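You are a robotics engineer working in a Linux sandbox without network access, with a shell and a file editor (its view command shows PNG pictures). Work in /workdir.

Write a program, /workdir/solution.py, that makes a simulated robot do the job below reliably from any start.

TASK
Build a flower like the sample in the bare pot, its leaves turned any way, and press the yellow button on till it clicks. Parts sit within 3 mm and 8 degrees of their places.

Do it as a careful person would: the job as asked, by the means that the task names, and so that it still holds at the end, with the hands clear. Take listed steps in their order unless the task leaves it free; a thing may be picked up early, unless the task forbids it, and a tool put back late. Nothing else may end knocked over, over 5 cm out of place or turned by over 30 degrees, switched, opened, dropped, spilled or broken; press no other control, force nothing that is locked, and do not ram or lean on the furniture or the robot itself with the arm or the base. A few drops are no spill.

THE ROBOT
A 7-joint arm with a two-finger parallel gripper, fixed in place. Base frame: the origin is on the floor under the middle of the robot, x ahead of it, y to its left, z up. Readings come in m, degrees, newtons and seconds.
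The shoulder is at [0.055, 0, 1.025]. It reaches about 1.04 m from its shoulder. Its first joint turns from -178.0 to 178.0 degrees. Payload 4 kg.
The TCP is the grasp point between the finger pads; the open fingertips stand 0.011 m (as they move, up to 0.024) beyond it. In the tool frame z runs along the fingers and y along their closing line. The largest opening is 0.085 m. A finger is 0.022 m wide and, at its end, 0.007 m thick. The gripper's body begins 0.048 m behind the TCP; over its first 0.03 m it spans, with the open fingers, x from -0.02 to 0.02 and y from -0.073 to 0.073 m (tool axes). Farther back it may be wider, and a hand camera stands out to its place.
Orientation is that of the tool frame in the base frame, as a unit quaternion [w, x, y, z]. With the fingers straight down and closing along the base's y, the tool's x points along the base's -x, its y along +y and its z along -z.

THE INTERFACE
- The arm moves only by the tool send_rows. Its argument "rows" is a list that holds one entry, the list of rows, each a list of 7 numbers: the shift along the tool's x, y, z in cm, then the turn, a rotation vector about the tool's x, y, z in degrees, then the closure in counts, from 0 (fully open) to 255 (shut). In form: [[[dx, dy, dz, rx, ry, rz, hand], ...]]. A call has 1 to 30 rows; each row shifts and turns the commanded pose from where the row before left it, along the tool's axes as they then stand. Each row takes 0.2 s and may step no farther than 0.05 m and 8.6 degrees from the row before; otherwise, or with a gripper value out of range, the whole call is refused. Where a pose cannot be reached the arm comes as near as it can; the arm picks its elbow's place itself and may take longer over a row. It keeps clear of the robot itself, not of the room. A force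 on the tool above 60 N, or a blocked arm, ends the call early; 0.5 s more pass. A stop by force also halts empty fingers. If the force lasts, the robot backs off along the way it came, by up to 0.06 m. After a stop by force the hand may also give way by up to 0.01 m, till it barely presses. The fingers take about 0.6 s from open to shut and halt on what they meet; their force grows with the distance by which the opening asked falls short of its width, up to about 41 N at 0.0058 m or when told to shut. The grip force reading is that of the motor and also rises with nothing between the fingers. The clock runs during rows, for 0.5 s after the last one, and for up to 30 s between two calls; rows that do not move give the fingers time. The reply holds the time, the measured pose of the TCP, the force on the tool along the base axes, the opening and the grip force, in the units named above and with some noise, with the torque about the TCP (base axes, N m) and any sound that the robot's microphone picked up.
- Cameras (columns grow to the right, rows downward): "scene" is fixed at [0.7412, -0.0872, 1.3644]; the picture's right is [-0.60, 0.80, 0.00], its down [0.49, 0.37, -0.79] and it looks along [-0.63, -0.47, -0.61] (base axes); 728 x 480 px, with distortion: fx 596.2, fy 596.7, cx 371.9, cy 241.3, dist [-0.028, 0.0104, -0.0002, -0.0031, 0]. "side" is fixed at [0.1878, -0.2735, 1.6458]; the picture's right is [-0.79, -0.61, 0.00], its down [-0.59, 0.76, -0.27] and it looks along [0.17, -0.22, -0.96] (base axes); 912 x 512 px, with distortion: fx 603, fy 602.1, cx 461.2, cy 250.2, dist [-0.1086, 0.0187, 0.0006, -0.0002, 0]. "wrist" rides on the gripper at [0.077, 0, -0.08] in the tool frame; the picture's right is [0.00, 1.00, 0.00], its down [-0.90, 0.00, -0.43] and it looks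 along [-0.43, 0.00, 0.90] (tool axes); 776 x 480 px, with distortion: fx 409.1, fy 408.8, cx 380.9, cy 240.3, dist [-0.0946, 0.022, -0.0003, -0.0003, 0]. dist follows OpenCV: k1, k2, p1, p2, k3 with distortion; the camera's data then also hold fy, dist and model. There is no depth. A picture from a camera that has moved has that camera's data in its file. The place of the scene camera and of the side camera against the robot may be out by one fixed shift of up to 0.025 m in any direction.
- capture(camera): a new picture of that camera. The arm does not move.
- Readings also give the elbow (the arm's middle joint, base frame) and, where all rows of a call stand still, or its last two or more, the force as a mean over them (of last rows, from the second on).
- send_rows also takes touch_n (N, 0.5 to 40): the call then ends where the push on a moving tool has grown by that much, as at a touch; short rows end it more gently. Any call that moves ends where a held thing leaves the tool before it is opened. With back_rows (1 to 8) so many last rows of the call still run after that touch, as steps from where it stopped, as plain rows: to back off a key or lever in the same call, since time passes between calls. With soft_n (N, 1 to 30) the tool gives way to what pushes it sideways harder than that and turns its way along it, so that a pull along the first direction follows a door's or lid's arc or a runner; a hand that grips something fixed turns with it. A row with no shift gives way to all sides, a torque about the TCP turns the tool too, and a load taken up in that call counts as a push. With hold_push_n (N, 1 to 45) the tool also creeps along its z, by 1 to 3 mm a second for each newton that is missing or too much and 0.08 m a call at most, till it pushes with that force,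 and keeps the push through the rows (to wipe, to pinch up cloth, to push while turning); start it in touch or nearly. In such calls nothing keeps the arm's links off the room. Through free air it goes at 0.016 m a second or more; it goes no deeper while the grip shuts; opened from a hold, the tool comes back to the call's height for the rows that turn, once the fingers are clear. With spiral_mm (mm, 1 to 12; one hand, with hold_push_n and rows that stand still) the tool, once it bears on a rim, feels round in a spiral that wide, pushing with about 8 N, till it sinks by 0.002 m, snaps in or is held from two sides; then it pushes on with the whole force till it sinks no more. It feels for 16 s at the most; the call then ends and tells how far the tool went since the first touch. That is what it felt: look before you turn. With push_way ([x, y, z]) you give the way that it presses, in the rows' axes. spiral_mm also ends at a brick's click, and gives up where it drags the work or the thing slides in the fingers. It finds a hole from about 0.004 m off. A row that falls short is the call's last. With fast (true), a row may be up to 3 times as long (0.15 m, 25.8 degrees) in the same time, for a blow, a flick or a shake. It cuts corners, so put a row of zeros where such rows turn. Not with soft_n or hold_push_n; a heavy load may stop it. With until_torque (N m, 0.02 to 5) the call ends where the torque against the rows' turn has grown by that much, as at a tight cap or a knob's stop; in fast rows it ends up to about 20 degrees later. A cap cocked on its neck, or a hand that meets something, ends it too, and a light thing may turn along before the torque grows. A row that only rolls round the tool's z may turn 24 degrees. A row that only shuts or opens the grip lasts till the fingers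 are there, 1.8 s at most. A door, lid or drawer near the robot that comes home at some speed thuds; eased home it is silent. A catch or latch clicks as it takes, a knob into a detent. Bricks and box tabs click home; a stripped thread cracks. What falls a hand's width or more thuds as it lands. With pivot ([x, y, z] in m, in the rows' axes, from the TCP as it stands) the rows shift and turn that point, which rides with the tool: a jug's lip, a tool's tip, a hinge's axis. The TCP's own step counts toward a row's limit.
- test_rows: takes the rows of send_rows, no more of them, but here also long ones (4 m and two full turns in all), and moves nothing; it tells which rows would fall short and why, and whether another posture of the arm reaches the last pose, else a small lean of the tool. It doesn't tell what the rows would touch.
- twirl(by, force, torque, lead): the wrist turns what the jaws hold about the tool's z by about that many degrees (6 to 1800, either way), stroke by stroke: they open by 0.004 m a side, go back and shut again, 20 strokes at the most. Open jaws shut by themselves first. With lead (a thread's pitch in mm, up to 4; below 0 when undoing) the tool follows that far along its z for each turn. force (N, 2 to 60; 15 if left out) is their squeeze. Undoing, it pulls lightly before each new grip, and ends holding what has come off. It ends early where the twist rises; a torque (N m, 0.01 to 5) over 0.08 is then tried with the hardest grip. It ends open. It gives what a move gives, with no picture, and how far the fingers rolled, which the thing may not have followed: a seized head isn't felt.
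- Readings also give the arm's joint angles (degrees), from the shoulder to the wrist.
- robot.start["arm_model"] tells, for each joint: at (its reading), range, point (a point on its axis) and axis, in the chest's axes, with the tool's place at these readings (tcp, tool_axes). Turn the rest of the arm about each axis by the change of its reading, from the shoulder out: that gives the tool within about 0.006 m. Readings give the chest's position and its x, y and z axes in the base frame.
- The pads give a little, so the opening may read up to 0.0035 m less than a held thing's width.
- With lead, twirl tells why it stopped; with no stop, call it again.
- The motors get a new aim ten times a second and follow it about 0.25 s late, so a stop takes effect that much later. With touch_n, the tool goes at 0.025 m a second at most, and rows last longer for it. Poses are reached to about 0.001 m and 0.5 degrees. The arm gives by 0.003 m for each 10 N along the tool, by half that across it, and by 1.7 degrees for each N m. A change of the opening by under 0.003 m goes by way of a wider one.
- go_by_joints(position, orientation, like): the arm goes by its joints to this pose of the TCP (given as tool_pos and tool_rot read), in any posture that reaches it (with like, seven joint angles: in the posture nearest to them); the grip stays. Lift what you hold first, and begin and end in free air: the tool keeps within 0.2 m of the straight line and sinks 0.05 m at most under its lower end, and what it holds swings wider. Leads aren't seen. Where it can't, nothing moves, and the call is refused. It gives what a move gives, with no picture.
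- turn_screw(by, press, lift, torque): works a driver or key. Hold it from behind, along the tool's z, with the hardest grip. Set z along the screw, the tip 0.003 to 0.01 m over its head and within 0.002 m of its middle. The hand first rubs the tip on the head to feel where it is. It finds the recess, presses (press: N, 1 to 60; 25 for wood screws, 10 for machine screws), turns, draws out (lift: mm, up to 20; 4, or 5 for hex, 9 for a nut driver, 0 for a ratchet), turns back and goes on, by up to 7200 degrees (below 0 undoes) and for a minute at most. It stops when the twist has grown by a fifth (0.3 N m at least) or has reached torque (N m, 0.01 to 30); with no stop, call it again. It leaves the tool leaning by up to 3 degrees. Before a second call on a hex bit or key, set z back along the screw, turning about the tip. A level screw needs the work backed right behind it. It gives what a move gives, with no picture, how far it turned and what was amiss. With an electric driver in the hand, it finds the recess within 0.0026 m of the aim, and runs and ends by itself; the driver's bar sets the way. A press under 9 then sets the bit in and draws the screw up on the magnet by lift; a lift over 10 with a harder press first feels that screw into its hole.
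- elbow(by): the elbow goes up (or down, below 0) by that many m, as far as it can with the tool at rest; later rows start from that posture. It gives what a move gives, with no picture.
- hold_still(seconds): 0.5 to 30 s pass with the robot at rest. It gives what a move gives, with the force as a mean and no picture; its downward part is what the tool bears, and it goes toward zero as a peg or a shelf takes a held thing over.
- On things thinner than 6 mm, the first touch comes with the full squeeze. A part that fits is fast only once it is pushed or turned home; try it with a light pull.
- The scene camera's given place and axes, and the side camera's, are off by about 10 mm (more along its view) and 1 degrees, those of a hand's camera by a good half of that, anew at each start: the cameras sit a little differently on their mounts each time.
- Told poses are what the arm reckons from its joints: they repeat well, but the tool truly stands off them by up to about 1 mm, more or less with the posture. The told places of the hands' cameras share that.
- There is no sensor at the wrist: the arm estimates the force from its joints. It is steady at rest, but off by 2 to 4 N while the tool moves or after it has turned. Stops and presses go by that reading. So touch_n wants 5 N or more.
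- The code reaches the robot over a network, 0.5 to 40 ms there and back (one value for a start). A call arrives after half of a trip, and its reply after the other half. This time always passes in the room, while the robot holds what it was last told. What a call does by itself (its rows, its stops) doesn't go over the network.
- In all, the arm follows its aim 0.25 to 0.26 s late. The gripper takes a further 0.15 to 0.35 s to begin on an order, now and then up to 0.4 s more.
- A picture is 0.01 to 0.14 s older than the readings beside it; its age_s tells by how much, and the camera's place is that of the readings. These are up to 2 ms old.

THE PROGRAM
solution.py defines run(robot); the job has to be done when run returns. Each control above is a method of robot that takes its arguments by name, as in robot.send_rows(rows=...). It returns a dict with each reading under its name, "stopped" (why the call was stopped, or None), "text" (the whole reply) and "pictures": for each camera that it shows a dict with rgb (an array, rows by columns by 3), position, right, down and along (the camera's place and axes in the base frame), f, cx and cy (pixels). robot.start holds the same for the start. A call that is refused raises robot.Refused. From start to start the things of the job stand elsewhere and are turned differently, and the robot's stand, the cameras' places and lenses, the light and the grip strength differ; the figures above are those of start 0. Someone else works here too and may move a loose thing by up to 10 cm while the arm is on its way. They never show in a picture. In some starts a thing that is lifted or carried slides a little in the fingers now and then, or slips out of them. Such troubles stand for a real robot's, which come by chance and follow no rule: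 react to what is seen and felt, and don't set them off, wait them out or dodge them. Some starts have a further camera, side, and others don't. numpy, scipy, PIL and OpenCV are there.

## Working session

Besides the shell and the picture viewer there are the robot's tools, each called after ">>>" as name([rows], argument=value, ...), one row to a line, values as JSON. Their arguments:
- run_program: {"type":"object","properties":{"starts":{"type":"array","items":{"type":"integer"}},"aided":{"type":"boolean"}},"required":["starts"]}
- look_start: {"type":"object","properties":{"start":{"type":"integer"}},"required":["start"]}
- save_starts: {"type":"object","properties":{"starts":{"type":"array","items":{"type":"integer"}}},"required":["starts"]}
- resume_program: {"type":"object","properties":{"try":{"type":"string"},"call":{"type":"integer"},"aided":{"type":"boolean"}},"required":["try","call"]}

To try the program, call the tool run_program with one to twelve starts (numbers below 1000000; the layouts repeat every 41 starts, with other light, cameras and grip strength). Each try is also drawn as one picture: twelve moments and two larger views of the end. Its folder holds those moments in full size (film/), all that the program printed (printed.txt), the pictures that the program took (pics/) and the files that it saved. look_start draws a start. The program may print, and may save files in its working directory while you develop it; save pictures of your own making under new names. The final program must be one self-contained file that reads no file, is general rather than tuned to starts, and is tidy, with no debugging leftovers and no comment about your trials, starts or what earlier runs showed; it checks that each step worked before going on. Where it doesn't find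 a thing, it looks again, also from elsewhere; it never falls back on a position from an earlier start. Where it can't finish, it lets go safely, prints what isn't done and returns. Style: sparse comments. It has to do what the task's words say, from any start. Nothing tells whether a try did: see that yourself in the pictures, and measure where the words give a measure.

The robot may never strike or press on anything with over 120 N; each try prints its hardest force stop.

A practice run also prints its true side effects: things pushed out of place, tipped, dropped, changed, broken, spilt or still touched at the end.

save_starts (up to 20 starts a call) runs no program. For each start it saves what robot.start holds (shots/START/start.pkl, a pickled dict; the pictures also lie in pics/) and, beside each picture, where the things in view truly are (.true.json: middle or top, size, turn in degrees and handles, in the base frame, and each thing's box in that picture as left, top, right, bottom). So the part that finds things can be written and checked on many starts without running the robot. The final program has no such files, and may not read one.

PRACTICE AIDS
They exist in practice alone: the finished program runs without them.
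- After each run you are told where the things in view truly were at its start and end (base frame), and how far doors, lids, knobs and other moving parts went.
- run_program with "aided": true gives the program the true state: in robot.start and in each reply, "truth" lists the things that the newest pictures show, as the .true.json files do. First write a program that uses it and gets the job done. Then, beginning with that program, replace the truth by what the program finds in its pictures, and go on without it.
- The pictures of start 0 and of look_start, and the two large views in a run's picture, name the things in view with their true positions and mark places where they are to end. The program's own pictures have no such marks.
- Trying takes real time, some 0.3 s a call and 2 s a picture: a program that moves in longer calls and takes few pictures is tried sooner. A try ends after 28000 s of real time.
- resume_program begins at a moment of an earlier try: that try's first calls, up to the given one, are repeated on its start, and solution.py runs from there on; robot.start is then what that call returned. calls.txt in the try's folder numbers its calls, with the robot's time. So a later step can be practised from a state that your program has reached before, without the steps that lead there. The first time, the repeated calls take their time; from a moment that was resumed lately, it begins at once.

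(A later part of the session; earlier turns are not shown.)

>>> run_program(starts=[100,101,102,103,104,105,106,107,108,109,110,111])

```text
start 100: the program ran to its end; ended at 226 s after 185 calls; force stops 0; side effects: none; picture: runs/028_start100/film.png
truly, at the start (base frame, m): flower pot middle [0.643, 0.149, 0.788], turned -53.0 degrees; flower stem middle [0.55, 0.256, 0.833], turned -41.0 degrees; stem bead middle [0.513, 0.174, 0.773], turned -52.0 degrees; leaf pair middle [0.405, 0.303, 0.766], turned -133.0 degrees; stem bead middle [0.787, -0.128, 0.773], turned -10.0 degrees; leaf pair middle [0.554, 0.102, 0.766], turned -48.0 degrees; petal ring middle [0.675, -0.072, 0.766], turned -67.0 degrees; flower button middle [0.592, 0.007, 0.769], turned -161.0 degrees; drying block middle [0.55, 0.256, 0.774], turned -41.0 degrees; flat paintbrush middle [0.725, 0.306, 0.772], turned 45.0 degrees; water pot middle [0.607, 0.514, 0.8], turned -135.0 degrees; clay heart middle [0.714, 0.409, 0.774], turned -135.0 degrees
truly, at the end (base frame, m): flower pot middle [0.643, 0.149, 0.788], turned -53.0 degrees; flower stem middle [0.644, 0.149, 0.851], turned -56.0 degrees; stem bead middle [0.644, 0.149, 0.868], turned -107.0 degrees; leaf pair middle [0.644, 0.149, 0.848], turned -166.0 degrees; stem bead middle [0.644, 0.149, 0.829], turned 16.0 degrees; leaf pair middle [0.644, 0.15, 0.887], turned -86.0 degrees; petal ring middle [0.644, 0.15, 0.9], turned -48.0 degrees; flower button middle [0.644, 0.149, 0.917], turned -178.0 degrees; sample flower middle [0.813, 0.04, 0.843], turned -50.0 degrees; drying block middle [0.55, 0.256, 0.774], turned -41.0 degrees; flat paintbrush middle [0.725, 0.306, 0.772], turned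 45.0 degrees; clay heart middle [0.714, 0.409, 0.774], turned -135.0 degrees; clay flower middle [0.826, 0.375, 0.789], turned -135.0 degrees; silver bottle flip lid middle [0.884, 0.418, 0.872], turned to -0.0 degrees (shut 0.0, open 150.0); paint cap middle [0.885, 0.418, 0.861], turned -135.0 degrees; silver paint bottle middle [0.885, 0.418, 0.819], turned -135.0 degrees
truly, parts that move: silver bottle flip lid turns from 0 (shut) to 150 (open) degrees: -0 at the start, -0 to -0 on the way, -0 at the end
The flower is built and the button clicked.

start 101: the program ran to its end; ended at 246 s after 201 calls; force stops 0; side effects: none; picture: runs/028_start101/film.png
truly, at the start (base frame, m): flower pot middle [0.454, -0.431, 0.788], turned -107.0 degrees; flower stem middle [0.499, -0.322, 0.833], turned -94.0 degrees; stem bead middle [0.4, -0.297, 0.773], turned 97.0 degrees; leaf pair middle [0.321, -0.272, 0.766], turned -134.0 degrees; stem bead middle [0.292, -0.64, 0.773], turned 102.0 degrees; leaf pair middle [0.378, -0.588, 0.766], turned 52.0 degrees; petal ring middle [0.465, -0.725, 0.766], turned -8.0 degrees; flower button middle [0.318, -0.482, 0.769], turned 114.0 degrees; drying block middle [0.499, -0.322, 0.774], turned -94.0 degrees; sample flower middle [0.502, -0.609, 0.843], turned -99.0 degrees
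truly, at the end (base frame, m): flower pot middle [0.454, -0.431, 0.788], turned -107.0 degrees; flower stem middle [0.454, -0.431, 0.851], turned -103.0 degrees; stem bead middle [0.454, -0.431, 0.868], turned 55.0 degrees; leaf pair middle [0.454, -0.431, 0.848], turned 133.0 degrees; stem bead middle [0.454, -0.431, 0.829], turned 137.0 degrees; leaf pair middle [0.455, -0.431, 0.887], turned 65.0 degrees; petal ring middle [0.455, -0.431, 0.9], turned -15.0 degrees; flower button middle [0.454, -0.431, 0.917], turned 99.0 degrees; sample flower middle [0.502, -0.609, 0.843], turned -99.0 degrees; drying block middle [0.499, -0.322, 0.774], turned -94.0 degrees; flat paintbrush middle [0.628, -0.397, 0.772], turned 0.0 degrees; clay heart middle [0.694, -0.316, 0.774], turned 180.0 degrees; clay flower middle [0.749, -0.419, 0.789], turned 180.0 degrees; silver bottle flip lid middle [0.82, -0.43, 0.872], turned to -0.0 degrees (shut 0.0, open 150.0); paint cap middle [0.821, -0.431, 0.861], turned 180.0 degrees; silver paint bottle middle [0.821, -0.431, 0.819], turned 180.0 degrees
truly, parts that move: silver bottle flip lid turns from 0 (shut) to 150 (open) degrees: -0 at the start, -0 to -0 on the way, -0 at the end
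The flower is built and the button clicked.

start 102: the program ran to its end; ended at 235 s after 186 calls; force stops 0; side effects: none; picture: runs/028_start102/film.png
truly, at the start (base frame, m): flower pot middle [0.452, -0.365, 0.788], turned 85.0 degrees; flower stem middle [0.442, -0.162, 0.833], turned -70.0 degrees; stem bead middle [0.36, -0.383, 0.773], turned 37.0 degrees; leaf pair middle [0.284, -0.528, 0.766], turned -145.0 degrees; stem bead middle [0.366, -0.311, 0.773], turned 115.0 degrees; leaf pair middle [0.265, -0.162, 0.766], turned -72.0 degrees; petal ring middle [0.239, -0.288, 0.766], turned -45.0 degrees; flower button middle [0.279, -0.44, 0.769], turned -35.0 degrees; drying block middle [0.442, -0.162, 0.774], turned -70.0 degrees; sample flower middle [0.467, -0.5, 0.843], turned -100.0 degrees; flat paintbrush middle [0.578, -0.247, 0.772], turned 0.0 degrees
truly, at the end (base frame, m): flower pot middle [0.452, -0.365, 0.788], turned 85.0 degrees; flower stem middle [0.452, -0.364, 0.851], turned -90.0 degrees; stem bead middle [0.452, -0.364, 0.868], turned 5.0 degrees; leaf pair middle [0.452, -0.365, 0.848], turned -36.0 degrees; stem bead middle [0.452, -0.364, 0.829], turned 69.0 degrees; leaf pair middle [0.453, -0.365, 0.887], turned -43.0 degrees; petal ring middle [0.453, -0.365, 0.9], turned -90.0 degrees; flower button middle [0.452, -0.364, 0.917], turned -54.0 degrees; sample flower middle [0.467, -0.5, 0.843], turned -100.0 degrees; flat paintbrush middle [0.578, -0.247, 0.772], turned 0.0 degrees; drying block middle [0.442, -0.162, 0.774], turned -71.0 degrees; silver bottle flip lid middle [0.771, -0.28, 0.872], turned to -0.0 degrees (shut 0.0, open 150.0); paint cap middle [0.771, -0.281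, 0.861], turned 180.0 degrees; clay flower middle [0.699, -0.269, 0.789], turned 180.0 degrees; clay heart middle [0.644, -0.166, 0.774], turned 180.0 degrees; silver paint bottle middle [0.771, -0.281, 0.819], turned 180.0 degrees
truly, parts that move: silver bottle flip lid turns from 0 (shut) to 150 (open) degrees: -0 at the start, -0 to -0 on the way, -0 at the end; raw sienna bottle flip lid turns from 0 (shut) to 150 (open) degrees: 0 at the start, 0 to 0 on the way, 0 at the end
The flower is built and the button clicked.

start 103: the program ran to its end; ended at 243 s after 196 calls; force stops 0; side effects: none; picture: runs/028_start103/film.png
truly, at the start (base frame, m): flower pot middle [0.585, 0.089, 0.788], turned -49.0 degrees; flower stem middle [0.505, 0.214, 0.833], turned -61.0 degrees; stem bead middle [0.48, 0.055, 0.773], turned -46.0 degrees; leaf pair middle [0.419, 0.143, 0.766], turned -105.0 degrees; stem bead middle [0.686, -0.065, 0.773], turned -155.0 degrees; leaf pair middle [0.539, -0.042, 0.766], turned -49.0 degrees; petal ring middle [0.747, -0.121, 0.766], turned 40.0 degrees; flower button middle [0.631, 0.022, 0.769], turned -54.0 degrees; drying block middle [0.505, 0.214, 0.774], turned -61.0 degrees; sample flower middle [0.762, 0.023, 0.843], turned -51.0 degrees; flat paintbrush middle [0.689, 0.27, 0.772], turned 45.0 degrees; right table drawer middle [0.685, 0.063, 0.653], slid to 0.0 (shut 0.0, open 0.33)
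truly, at the end (base frame, m): flower pot middle [0.585, 0.089, 0.788], turned -49.0 degrees; flower stem middle [0.585, 0.09, 0.851], turned -74.0 degrees; stem bead middle [0.585, 0.09, 0.829], turned -90.0 degrees; leaf pair middle [0.585, 0.09, 0.848], turned -176.0 degrees; stem bead middle [0.585, 0.089, 0.868], turned -84.0 degrees; leaf pair middle [0.585, 0.089, 0.887], turned 9.0 degrees; petal ring middle [0.585, 0.089, 0.9], turned 59.0 degrees; flower button middle [0.585, 0.09, 0.917], turned -117.0 degrees; sample flower middle [0.762, 0.023, 0.843], turned -51.0 degrees; drying block middle [0.505, 0.214, 0.774], turned -61.0 degrees; flat paintbrush middle [0.689, 0.27, 0.772], turned 45.0 degrees; clay heart middle [0.679, 0.373, 0.774], turned -135.0 degrees; clay flower middle [0.791, 0.34, 0.789], turned -135.0 degrees; silver bottle flip lid middle [0.849, 0.382, 0.872], turned to -0.0 degrees (shut 0.0, open 150.0); paint cap middle [0.849, 0.382, 0.861], turned -135.0 degrees; silver paint bottle middle [0.849, 0.382, 0.819], turned -135.0 degrees
truly, parts that move: right table drawer slides from 0 (shut) to 330 (open) mm: 0 at the start, 0 to 0 on the way, 0 at the end; silver bottle flip lid turns from 0 (shut) to 150 (open) degrees: -0 at the start, -0 to -0 on the way, -0 at the end
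The flower is built and the button clicked.

start 104: the program ran to its end; ended at 232 s after 190 calls; force stops 0; side effects: none; picture: runs/028_start104/film.png
truly, at the start (base frame, m): flower pot middle [0.648, 0.112, 0.788], turned -42.0 degrees; flower stem middle [0.488, 0.214, 0.833], turned -38.0 degrees; stem bead middle [0.365, 0.169, 0.773], turned -73.0 degrees; leaf pair middle [0.517, 0.089, 0.766], turned -157.0 degrees; stem bead middle [0.585, 0.034, 0.773], turned -124.0 degrees; leaf pair middle [0.382, 0.073, 0.766], turned 139.0 degrees; petal ring middle [0.635, -0.094, 0.766], turned -36.0 degrees; flower button middle [0.744, -0.105, 0.769], turned -162.0 degrees; drying block middle [0.488, 0.214, 0.774], turned -38.0 degrees; sample flower middle [0.763, 0.03, 0.843], turned -63.0 degrees; flat paintbrush middle [0.689, 0.27, 0.772], turned 45.0 degrees
truly, at the end (base frame, m): flower pot middle [0.648, 0.112, 0.788], turned -42.0 degrees; flower stem middle [0.648, 0.111, 0.851], turned -50.0 degrees; stem bead middle [0.648, 0.112, 0.868], turned -136.0 degrees; leaf pair middle [0.649, 0.112, 0.887], turned -169.0 degrees; stem bead middle [0.649, 0.112, 0.829], turned -164.0 degrees; leaf pair middle [0.649, 0.112, 0.848], turned -164.0 degrees; petal ring middle [0.649, 0.112, 0.9], turned -37.0 degrees; flower button middle [0.648, 0.112, 0.917], turned -162.0 degrees; sample flower middle [0.763, 0.03, 0.843], turned -63.0 degrees; flat paintbrush middle [0.689, 0.27, 0.772], turned 45.0 degrees; drying block middle [0.488, 0.214, 0.774], turned -38.0 degrees; silver bottle flip lid middle [0.849, 0.382, 0.872], turned to -0.0 degrees (shut 0.0, open 150.0); clay flower middle [0.791, 0.34, 0.789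], turned -135.0 degrees; clay heart middle [0.679, 0.373, 0.774], turned -135.0 degrees; paint cap middle [0.849, 0.382, 0.861], turned -135.0 degrees; silver paint bottle middle [0.849, 0.382, 0.819], turned -135.0 degrees
truly, parts that move: silver bottle flip lid turns from 0 (shut) to 150 (open) degrees: -0 at the start, -0 to -0 on the way, -0 at the end
The flower is built and the button clicked.

start 105: the program ran to its end; ended at 259 s after 206 calls; force stops 0; side effects: none; picture: runs/028_start105/film.png
truly, at the start (base frame, m): flower pot middle [0.72, -0.044, 0.788], turned -151.0 degrees; flower stem middle [0.564, 0.247, 0.833], turned -68.0 degrees; stem bead middle [0.736, 0.059, 0.773], turned -40.0 degrees; leaf pair middle [0.617, 0.087, 0.766], turned 172.0 degrees; stem bead middle [0.745, -0.181, 0.773], turned -80.0 degrees; leaf pair middle [0.516, 0.069, 0.766], turned -55.0 degrees; petal ring middle [0.835, -0.128, 0.766], turned 141.0 degrees; flower button middle [0.708, 0.114, 0.769], turned 104.0 degrees; drying block middle [0.564, 0.247, 0.774], turned -68.0 degrees; water pot middle [0.643, 0.479, 0.8], turned -135.0 degrees; tea biscuit middle [0.556, 0.61, 0.792], turned -138.0 degrees; tea biscuit middle [0.572, 0.604, 0.79], turned -138.0 degrees; grape middle [0.616, 0.592, 0.799], turned -135.0 degrees; grape middle [0.601, 0.589, 0.785], turned -135.0 degrees; grape middle [0.637, 0.59, 0.807], turned -135.0 degrees; grape middle [0.624, 0.613, 0.822], turned -135.0 degrees
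truly, at the end (base frame, m): flower pot middle [0.72, -0.044, 0.788], turned -151.0 degrees; flower stem middle [0.72, -0.045, 0.851], turned -119.0 degrees; stem bead middle [0.72, -0.044, 0.868], turned 8.0 degrees; leaf pair middle [0.72, -0.045, 0.848], turned 175.0 degrees; stem bead middle [0.72, -0.044, 0.829], turned -79.0 degrees; leaf pair middle [0.72, -0.045, 0.887], turned -4.0 degrees; petal ring middle [0.721, -0.044, 0.9], turned 119.0 degrees; flower button middle [0.72, -0.045, 0.917], turned 91.0 degrees; sample flower middle [0.855, 0.012, 0.843], turned -36.0 degrees; red paint dish middle [0.976, -0.127, 0.773], turned -135.0 degrees; flat paintbrush middle [0.76, 0.27, 0.772], turned 45.0 degrees; drying block middle [0.564, 0.247, 0.774], turned -68.0 degrees; fine paintbrush middle [0.964, -0.285, 0.764], turned -44.0 degrees; blank canvas middle [1.054, 0.05, 0.768], turned -47.0 degrees; blue paint dish middle [1.036, -0.187, 0.773], turned -135.0 degrees
truly, parts that move: silver bottle flip lid turns from 0 (shut) to 150 (open) degrees: -0 at the start, -0 to -0 on the way, -0 at the end; raw sienna bottle flip lid turns from 0 (shut) to 150 (open) degrees: 0 at the start, 0 to 0 on the way, 0 at the end
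Trying again: the petals slipped out of the fingers.
The flower is built and the button clicked.

start 106: the program ran to its end; ended at 218 s after 188 calls; force stops 0; side effects: none; picture: runs/028_start106/film.png
truly, at the start (base frame, m): flower pot middle [0.431, -0.445, 0.788], turned -97.0 degrees; flower stem middle [0.474, -0.275, 0.833], turned -83.0 degrees; stem bead middle [0.306, -0.584, 0.773], turned 57.0 degrees; leaf pair middle [0.275, -0.467, 0.766], turned 88.0 degrees; stem bead middle [0.401, -0.232, 0.773], turned -65.0 degrees; leaf pair middle [0.302, -0.356, 0.766], turned -56.0 degrees; petal ring middle [0.378, -0.724, 0.766], turned -60.0 degrees; flower button middle [0.34, -0.25, 0.769], turned -75.0 degrees; water pot middle [0.693, -0.166, 0.8], turned 180.0 degrees; drying block middle [0.474, -0.275, 0.774], turned -83.0 degrees; tea biscuit middle [0.724, -0.012, 0.792], turned 177.0 degrees; tea biscuit middle [0.731, -0.028, 0.79], turned 177.0 degrees; grape middle [0.775, -0.058, 0.822], turned 180.0 degrees; grape middle [0.754, -0.067, 0.799], turned 180.0 degrees; grape middle [0.741, -0.059, 0.785], turned 180.0 degrees; grape middle [0.764, -0.051, 0.806], turned 180.0 degrees
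truly, at the end (base frame, m): flower pot middle [0.431, -0.445, 0.788], turned -97.0 degrees; flower stem middle [0.432, -0.445, 0.851], turned -100.0 degrees; stem bead middle [0.431, -0.445, 0.829], turned 67.0 degrees; leaf pair middle [0.432, -0.445, 0.848], turned 130.0 degrees; stem bead middle [0.431, -0.445, 0.868], turned -82.0 degrees; leaf pair middle [0.432, -0.446, 0.887], turned -50.0 degrees; petal ring middle [0.432, -0.446, 0.9], turned -45.0 degrees; flower button middle [0.432, -0.446, 0.917], turned -133.0 degrees; sample flower middle [0.524, -0.626, 0.843], turned -100.0 degrees; drying block middle [0.474, -0.275, 0.774], turned -83.0 degrees; flat paintbrush middle [0.628, -0.397, 0.772], turned 0.0 degrees; clay heart middle [0.694, -0.316, 0.774], turned 180.0 degrees; clay flower middle [0.749, -0.419, 0.789], turned 180.0 degrees; silver bottle flip lid middle [0.82, -0.43, 0.872], turned to -0.0 degrees (shut 0.0, open 150.0); paint cap middle [0.821, -0.431, 0.861], turned 180.0 degrees; silver paint bottle middle [0.821, -0.431, 0.819], turned 180.0 degrees
truly, parts that move: silver bottle flip lid turns from 0 (shut) to 150 (open) degrees: -0 at the start, -0 to -0 on the way, -0 at the end; raw sienna bottle flip lid turns from 0 (shut) to 150 (open) degrees: 0 at the start, 0 to 0 on the way, 0 at the end
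The flower is built and the button clicked.

start 107: the program ran to its end; ended at 242 s after 192 calls; force stops 0; side effects: none; picture: runs/028_start107/film.png
truly, at the start (base frame, m): flower pot middle [0.679, -0.031, 0.788], turned 138.0 degrees; flower stem middle [0.636, 0.168, 0.833], turned -74.0 degrees; stem bead middle [0.625, -0.09, 0.773], turned -73.0 degrees; leaf pair middle [0.536, 0.06, 0.766], turned 157.0 degrees; stem bead middle [0.576, -0.036, 0.773], turned -116.0 degrees; leaf pair middle [0.765, 0.048, 0.766], turned -144.0 degrees; petal ring middle [0.746, -0.196, 0.766], turned 44.0 degrees; flower button middle [0.659, 0.06, 0.769], turned 131.0 degrees
truly, at the end (base frame, m): flower pot middle [0.679, -0.031, 0.788], turned 138.0 degrees; flower stem middle [0.679, -0.032, 0.851], turned -93.0 degrees; stem bead middle [0.679, -0.031, 0.868], turned -125.0 degrees; leaf pair middle [0.679, -0.031, 0.848], turned 178.0 degrees; stem bead middle [0.679, -0.031, 0.829], turned -78.0 degrees; leaf pair middle [0.679, -0.031, 0.887], turned -59.0 degrees; petal ring middle [0.679, -0.031, 0.9], turned 58.0 degrees; flower button middle [0.679, -0.032, 0.917], turned -147.0 degrees; sample flower middle [0.83, -0.082, 0.843], turned -26.0 degrees; drying block middle [0.636, 0.168, 0.774], turned -74.0 degrees; flat paintbrush middle [0.795, 0.164, 0.772], turned 45.0 degrees; clay heart middle [0.785, 0.267, 0.774], turned -135.0 degrees; clay flower middle [0.897, 0.234, 0.789], turned -135.0 degrees
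truly, parts that move: right table drawer slides from 0 (shut) to 330 (open) mm: 0 at the start, 0 to 0 on the way, 0 at the end; silver bottle flip lid turns from 0 (shut) to 150 (open) degrees: -0 at the start, -0 to -0 on the way, -0 at the end; raw sienna bottle flip lid turns from 0 (shut) to 150 (open) degrees: 0 at the start, 0 to 0 on the way, 0 at the end
The flower is built and the button clicked.

start 108: the program ran to its end; ended at 237 s after 190 calls; force stops 0; side effects: none; picture: runs/028_start108/film.png
truly, at the start (base frame, m): flower pot middle [0.729, 0.141, 0.788], turned 33.0 degrees; flower stem middle [0.526, 0.194, 0.833], turned -16.0 degrees; stem bead middle [0.767, -0.031, 0.773], turned -131.0 degrees; leaf pair middle [0.397, 0.264, 0.766], turned 79.0 degrees; stem bead middle [0.658, -0.029, 0.773], turned -105.0 degrees; leaf pair middle [0.433, 0.131, 0.766], turned -66.0 degrees; petal ring middle [0.756, -0.15, 0.766], turned -105.0 degrees; flower button middle [0.518, 0.062, 0.769], turned -128.0 degrees; drying block middle [0.526, 0.194, 0.774], turned -16.0 degrees; water pot middle [0.607, 0.514, 0.8], turned -135.0 degrees
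truly, at the end (base frame, m): flower pot middle [0.729, 0.141, 0.788], turned 33.0 degrees; flower stem middle [0.73, 0.141, 0.851], turned -44.0 degrees; stem bead middle [0.729, 0.142, 0.868], turned -123.0 degrees; leaf pair middle [0.73, 0.141, 0.848], turned 12.0 degrees; stem bead middle [0.73, 0.141, 0.829], turned -128.0 degrees; leaf pair middle [0.73, 0.141, 0.887], turned -115.0 degrees; petal ring middle [0.73, 0.141, 0.9], turned -80.0 degrees; flower button middle [0.73, 0.141, 0.917], turned -161.0 degrees; sample flower middle [0.824, 0.041, 0.843], turned -77.0 degrees; flat paintbrush middle [0.725, 0.306, 0.772], turned 45.0 degrees; drying block middle [0.526, 0.194, 0.774], turned -16.0 degrees; silver bottle flip lid middle [0.884, 0.418, 0.872], turned to -0.0 degrees (shut 0.0, open 150.0); clay flower middle [0.826, 0.375, 0.789], turned -135.0 degrees; paint cap middle [0.885, 0.418, 0.861], turned -135.0 degrees; clay heart middle [0.714, 0.409, 0.774], turned -135.0 degrees; silver paint bottle middle [0.885, 0.418, 0.819], turned -135.0 degrees
truly, parts that move: silver bottle flip lid turns from 0 (shut) to 150 (open) degrees: -0 at the start, -0 to -0 on the way, -0 at the end
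The flower is built and the button clicked.

start 109: the program ran to its end; ended at 246 s after 189 calls; force stops 0; side effects: none; picture: runs/028_start109/film.png
truly, at the start (base frame, m): flower pot middle [0.735, 0.064, 0.788], turned 134.0 degrees; flower stem middle [0.549, 0.164, 0.833], turned -65.0 degrees; stem bead middle [0.469, 0.073, 0.773], turned 102.0 degrees; leaf pair middle [0.626, -0.04, 0.766], turned -130.0 degrees; stem bead middle [0.647, -0.131, 0.773], turned -74.0 degrees; leaf pair middle [0.547, 0.024, 0.766], turned -51.0 degrees; petal ring middle [0.782, -0.175, 0.766], turned -118.0 degrees; flower button middle [0.619, 0.057, 0.769], turned -28.0 degrees
truly, at the end (base frame, m): flower pot middle [0.735, 0.064, 0.788], turned 134.0 degrees; flower stem middle [0.736, 0.063, 0.851], turned -78.0 degrees; stem bead middle [0.735, 0.063, 0.868], turned 55.0 degrees; leaf pair middle [0.736, 0.064, 0.887], turned -174.0 degrees; stem bead middle [0.735, 0.064, 0.829], turned -86.0 degrees; leaf pair middle [0.736, 0.063, 0.848], turned 7.0 degrees; petal ring middle [0.736, 0.063, 0.9], turned -99.0 degrees; flower button middle [0.736, 0.064, 0.917], turned -77.0 degrees; sample flower middle [0.817, -0.025, 0.843], turned -62.0 degrees; flat paintbrush middle [0.76, 0.2, 0.772], turned 45.0 degrees; drying block middle [0.549, 0.164, 0.774], turned -65.0 degrees; clay heart middle [0.749, 0.303, 0.774], turned -135.0 degrees; silver bottle flip lid middle [0.92, 0.312, 0.872], turned to -0.0 degrees (shut 0.0, open 150.0); clay flower middle [0.861, 0.269, 0.789], turned -135.0 degrees; paint cap middle [0.92, 0.312, 0.861], turned -135.0 degrees; silver paint bottle middle [0.92, 0.312, 0.819],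 turned -135.0 degrees
truly, parts that move: silver bottle flip lid turns from 0 (shut) to 150 (open) degrees: -0 at the start, -0 to -0 on the way, -0 at the end; right table drawer slides from 0 (shut) to 330 (open) mm: 0 at the start, 0 to 0 on the way, 0 at the end
The flower is built and the button clicked.

start 110: the program ran to its end; ended at 232 s after 189 calls; force stops 0; side effects: none; picture: runs/028_start110/film.png
truly, at the start (base frame, m): flower pot middle [0.683, 0.138, 0.788], turned 52.0 degrees; flower stem middle [0.583, 0.287, 0.833], turned -44.0 degrees; stem bead middle [0.596, 0.043, 0.773], turned 38.0 degrees; leaf pair middle [0.663, -0.023, 0.766], turned -165.0 degrees; stem bead middle [0.563, 0.095, 0.773], turned 2.0 degrees; leaf pair middle [0.403, 0.238, 0.766], turned 64.0 degrees; petal ring middle [0.729, -0.107, 0.766], turned -38.0 degrees; flower button middle [0.509, 0.13, 0.769], turned 33.0 degrees
truly, at the end (base frame, m): flower pot middle [0.683, 0.138, 0.788], turned 52.0 degrees; flower stem middle [0.683, 0.138, 0.851], turned -57.0 degrees; stem bead middle [0.682, 0.139, 0.868], turned 14.0 degrees; leaf pair middle [0.683, 0.138, 0.887], turned -168.0 degrees; stem bead middle [0.683, 0.138, 0.829], turned 60.0 degrees; leaf pair middle [0.683, 0.138, 0.848], turned 13.0 degrees; petal ring middle [0.683, 0.139, 0.9], turned -18.0 degrees; flower button middle [0.683, 0.138, 0.917], turned -11.0 degrees; sample flower middle [0.811, 0.059, 0.843], turned -27.0 degrees; flat paintbrush middle [0.725, 0.306, 0.772], turned 45.0 degrees; drying block middle [0.583, 0.287, 0.774], turned -44.0 degrees; clay heart middle [0.714, 0.409, 0.774], turned -135.0 degrees; clay flower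 middle [0.826, 0.375, 0.789], turned -135.0 degrees; silver bottle flip lid middle [0.884, 0.418, 0.872], turned to -0.0 degrees (shut 0.0, open 150.0); paint cap middle [0.885, 0.418, 0.861], turned -135.0 degrees; silver paint bottle middle [0.885, 0.418, 0.819], turned -135.0 degrees
truly, parts that move: right table drawer slides from 0 (shut) to 330 (open) mm: 0 at the start, 0 to 0 on the way, 0 at the end; silver bottle flip lid turns from 0 (shut) to 150 (open) degrees: -0 at the start, -0 to -0 on the way, -0 at the end; raw sienna bottle flip lid turns from 0 (shut) to 150 (open) degrees: 0 at the start, 0 to 0 on the way, 0 at the end
The flower is built and the button clicked.

start 111: the program ran to its end; ended at 245 s after 193 calls; force stops 0; side effects: none; picture: runs/028_start111/film.png
truly, at the start (base frame, m): flower pot middle [0.714, 0.099, 0.788], turned -1.0 degrees; flower stem middle [0.533, 0.128, 0.833], turned -65.0 degrees; stem bead middle [0.595, 0.072, 0.773], turned 98.0 degrees; leaf pair middle [0.619, -0.031, 0.766], turned -115.0 degrees; stem bead middle [0.55, 0.036, 0.773], turned -123.0 degrees; leaf pair middle [0.432, 0.234, 0.766], turned 105.0 degrees; petal ring middle [0.69, -0.159, 0.766], turned -144.0 degrees; flower button middle [0.466, 0.062, 0.769], turned -117.0 degrees
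truly, at the end (base frame, m): flower pot middle [0.714, 0.099, 0.788], turned -1.0 degrees; flower stem middle [0.714, 0.099, 0.851], turned -73.0 degrees; stem bead middle [0.714, 0.099, 0.868], turned 141.0 degrees; leaf pair middle [0.714, 0.099, 0.848], turned -172.0 degrees; stem bead middle [0.714, 0.099, 0.829], turned -166.0 degrees; leaf pair middle [0.714, 0.099, 0.887], turned 8.0 degrees; petal ring middle [0.714, 0.099, 0.9], turned -127.0 degrees; flower button middle [0.714, 0.099, 0.917], turned -157.0 degrees; sample flower middle [0.801, -0.058, 0.843], turned -56.0 degrees; flat paintbrush middle [0.725, 0.235, 0.772], turned 45.0 degrees; drying block middle [0.533, 0.129, 0.774], turned -65.0 degrees; silver bottle flip lid middle [0.884, 0.347, 0.872], turned to -0.0 degrees (shut 0.0, open 150.0); paint cap middle [0.885, 0.347, 0.861], turned -135.0 degrees; clay flower middle [0.826, 0.305, 0.789], turned -135.0 degrees; clay heart middle [0.714, 0.338, 0.774], turned -135.0 degrees; silver paint bottle middle [0.885, 0.347, 0.819], turned -135.0 degrees
truly, parts that move: silver bottle flip lid turns from 0 (shut) to 150 (open) degrees: -0 at the start, -0 to -0 on the way, -0 at the end; right table drawer slides from 0 (shut) to 330 (open) mm: 0 at the start, 0 to 0 on the way, 0 at the end
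The flower is built and the button clicked.
```

View /workdir/runs/028_start105/film.png

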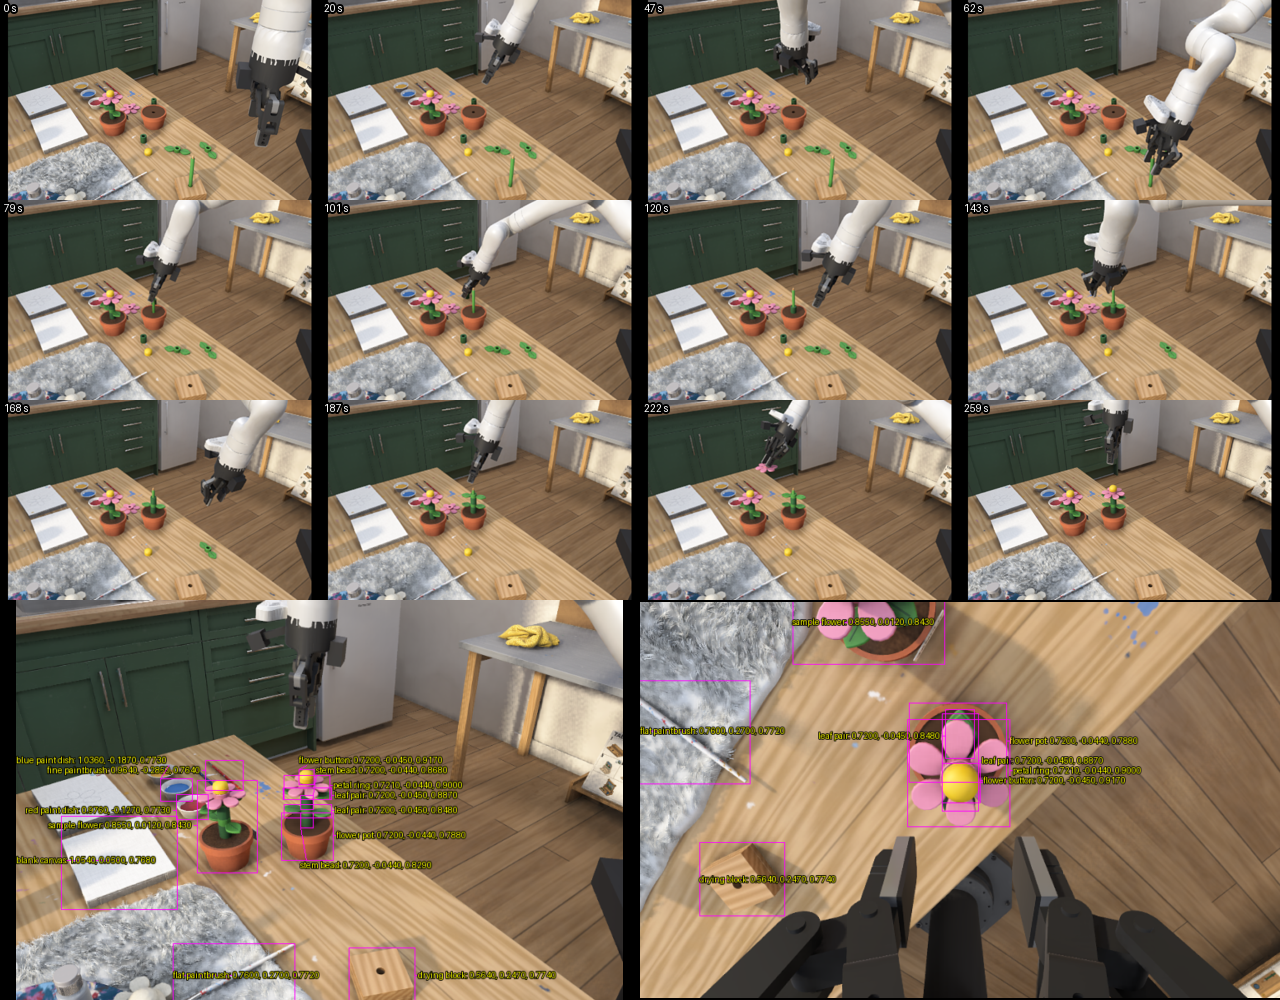

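```bash
cd /workdir; cp solution.py dev/final_028.py; md5sum solution.py; cat runs/028_start*/printed.txt | sort | uniq -c
```

```text
53eeb3978f795aa215655b0e027ea781  solution.py
     12 The flower is built and the button clicked.
      1 Trying again: the petals slipped out of the fingers.
```

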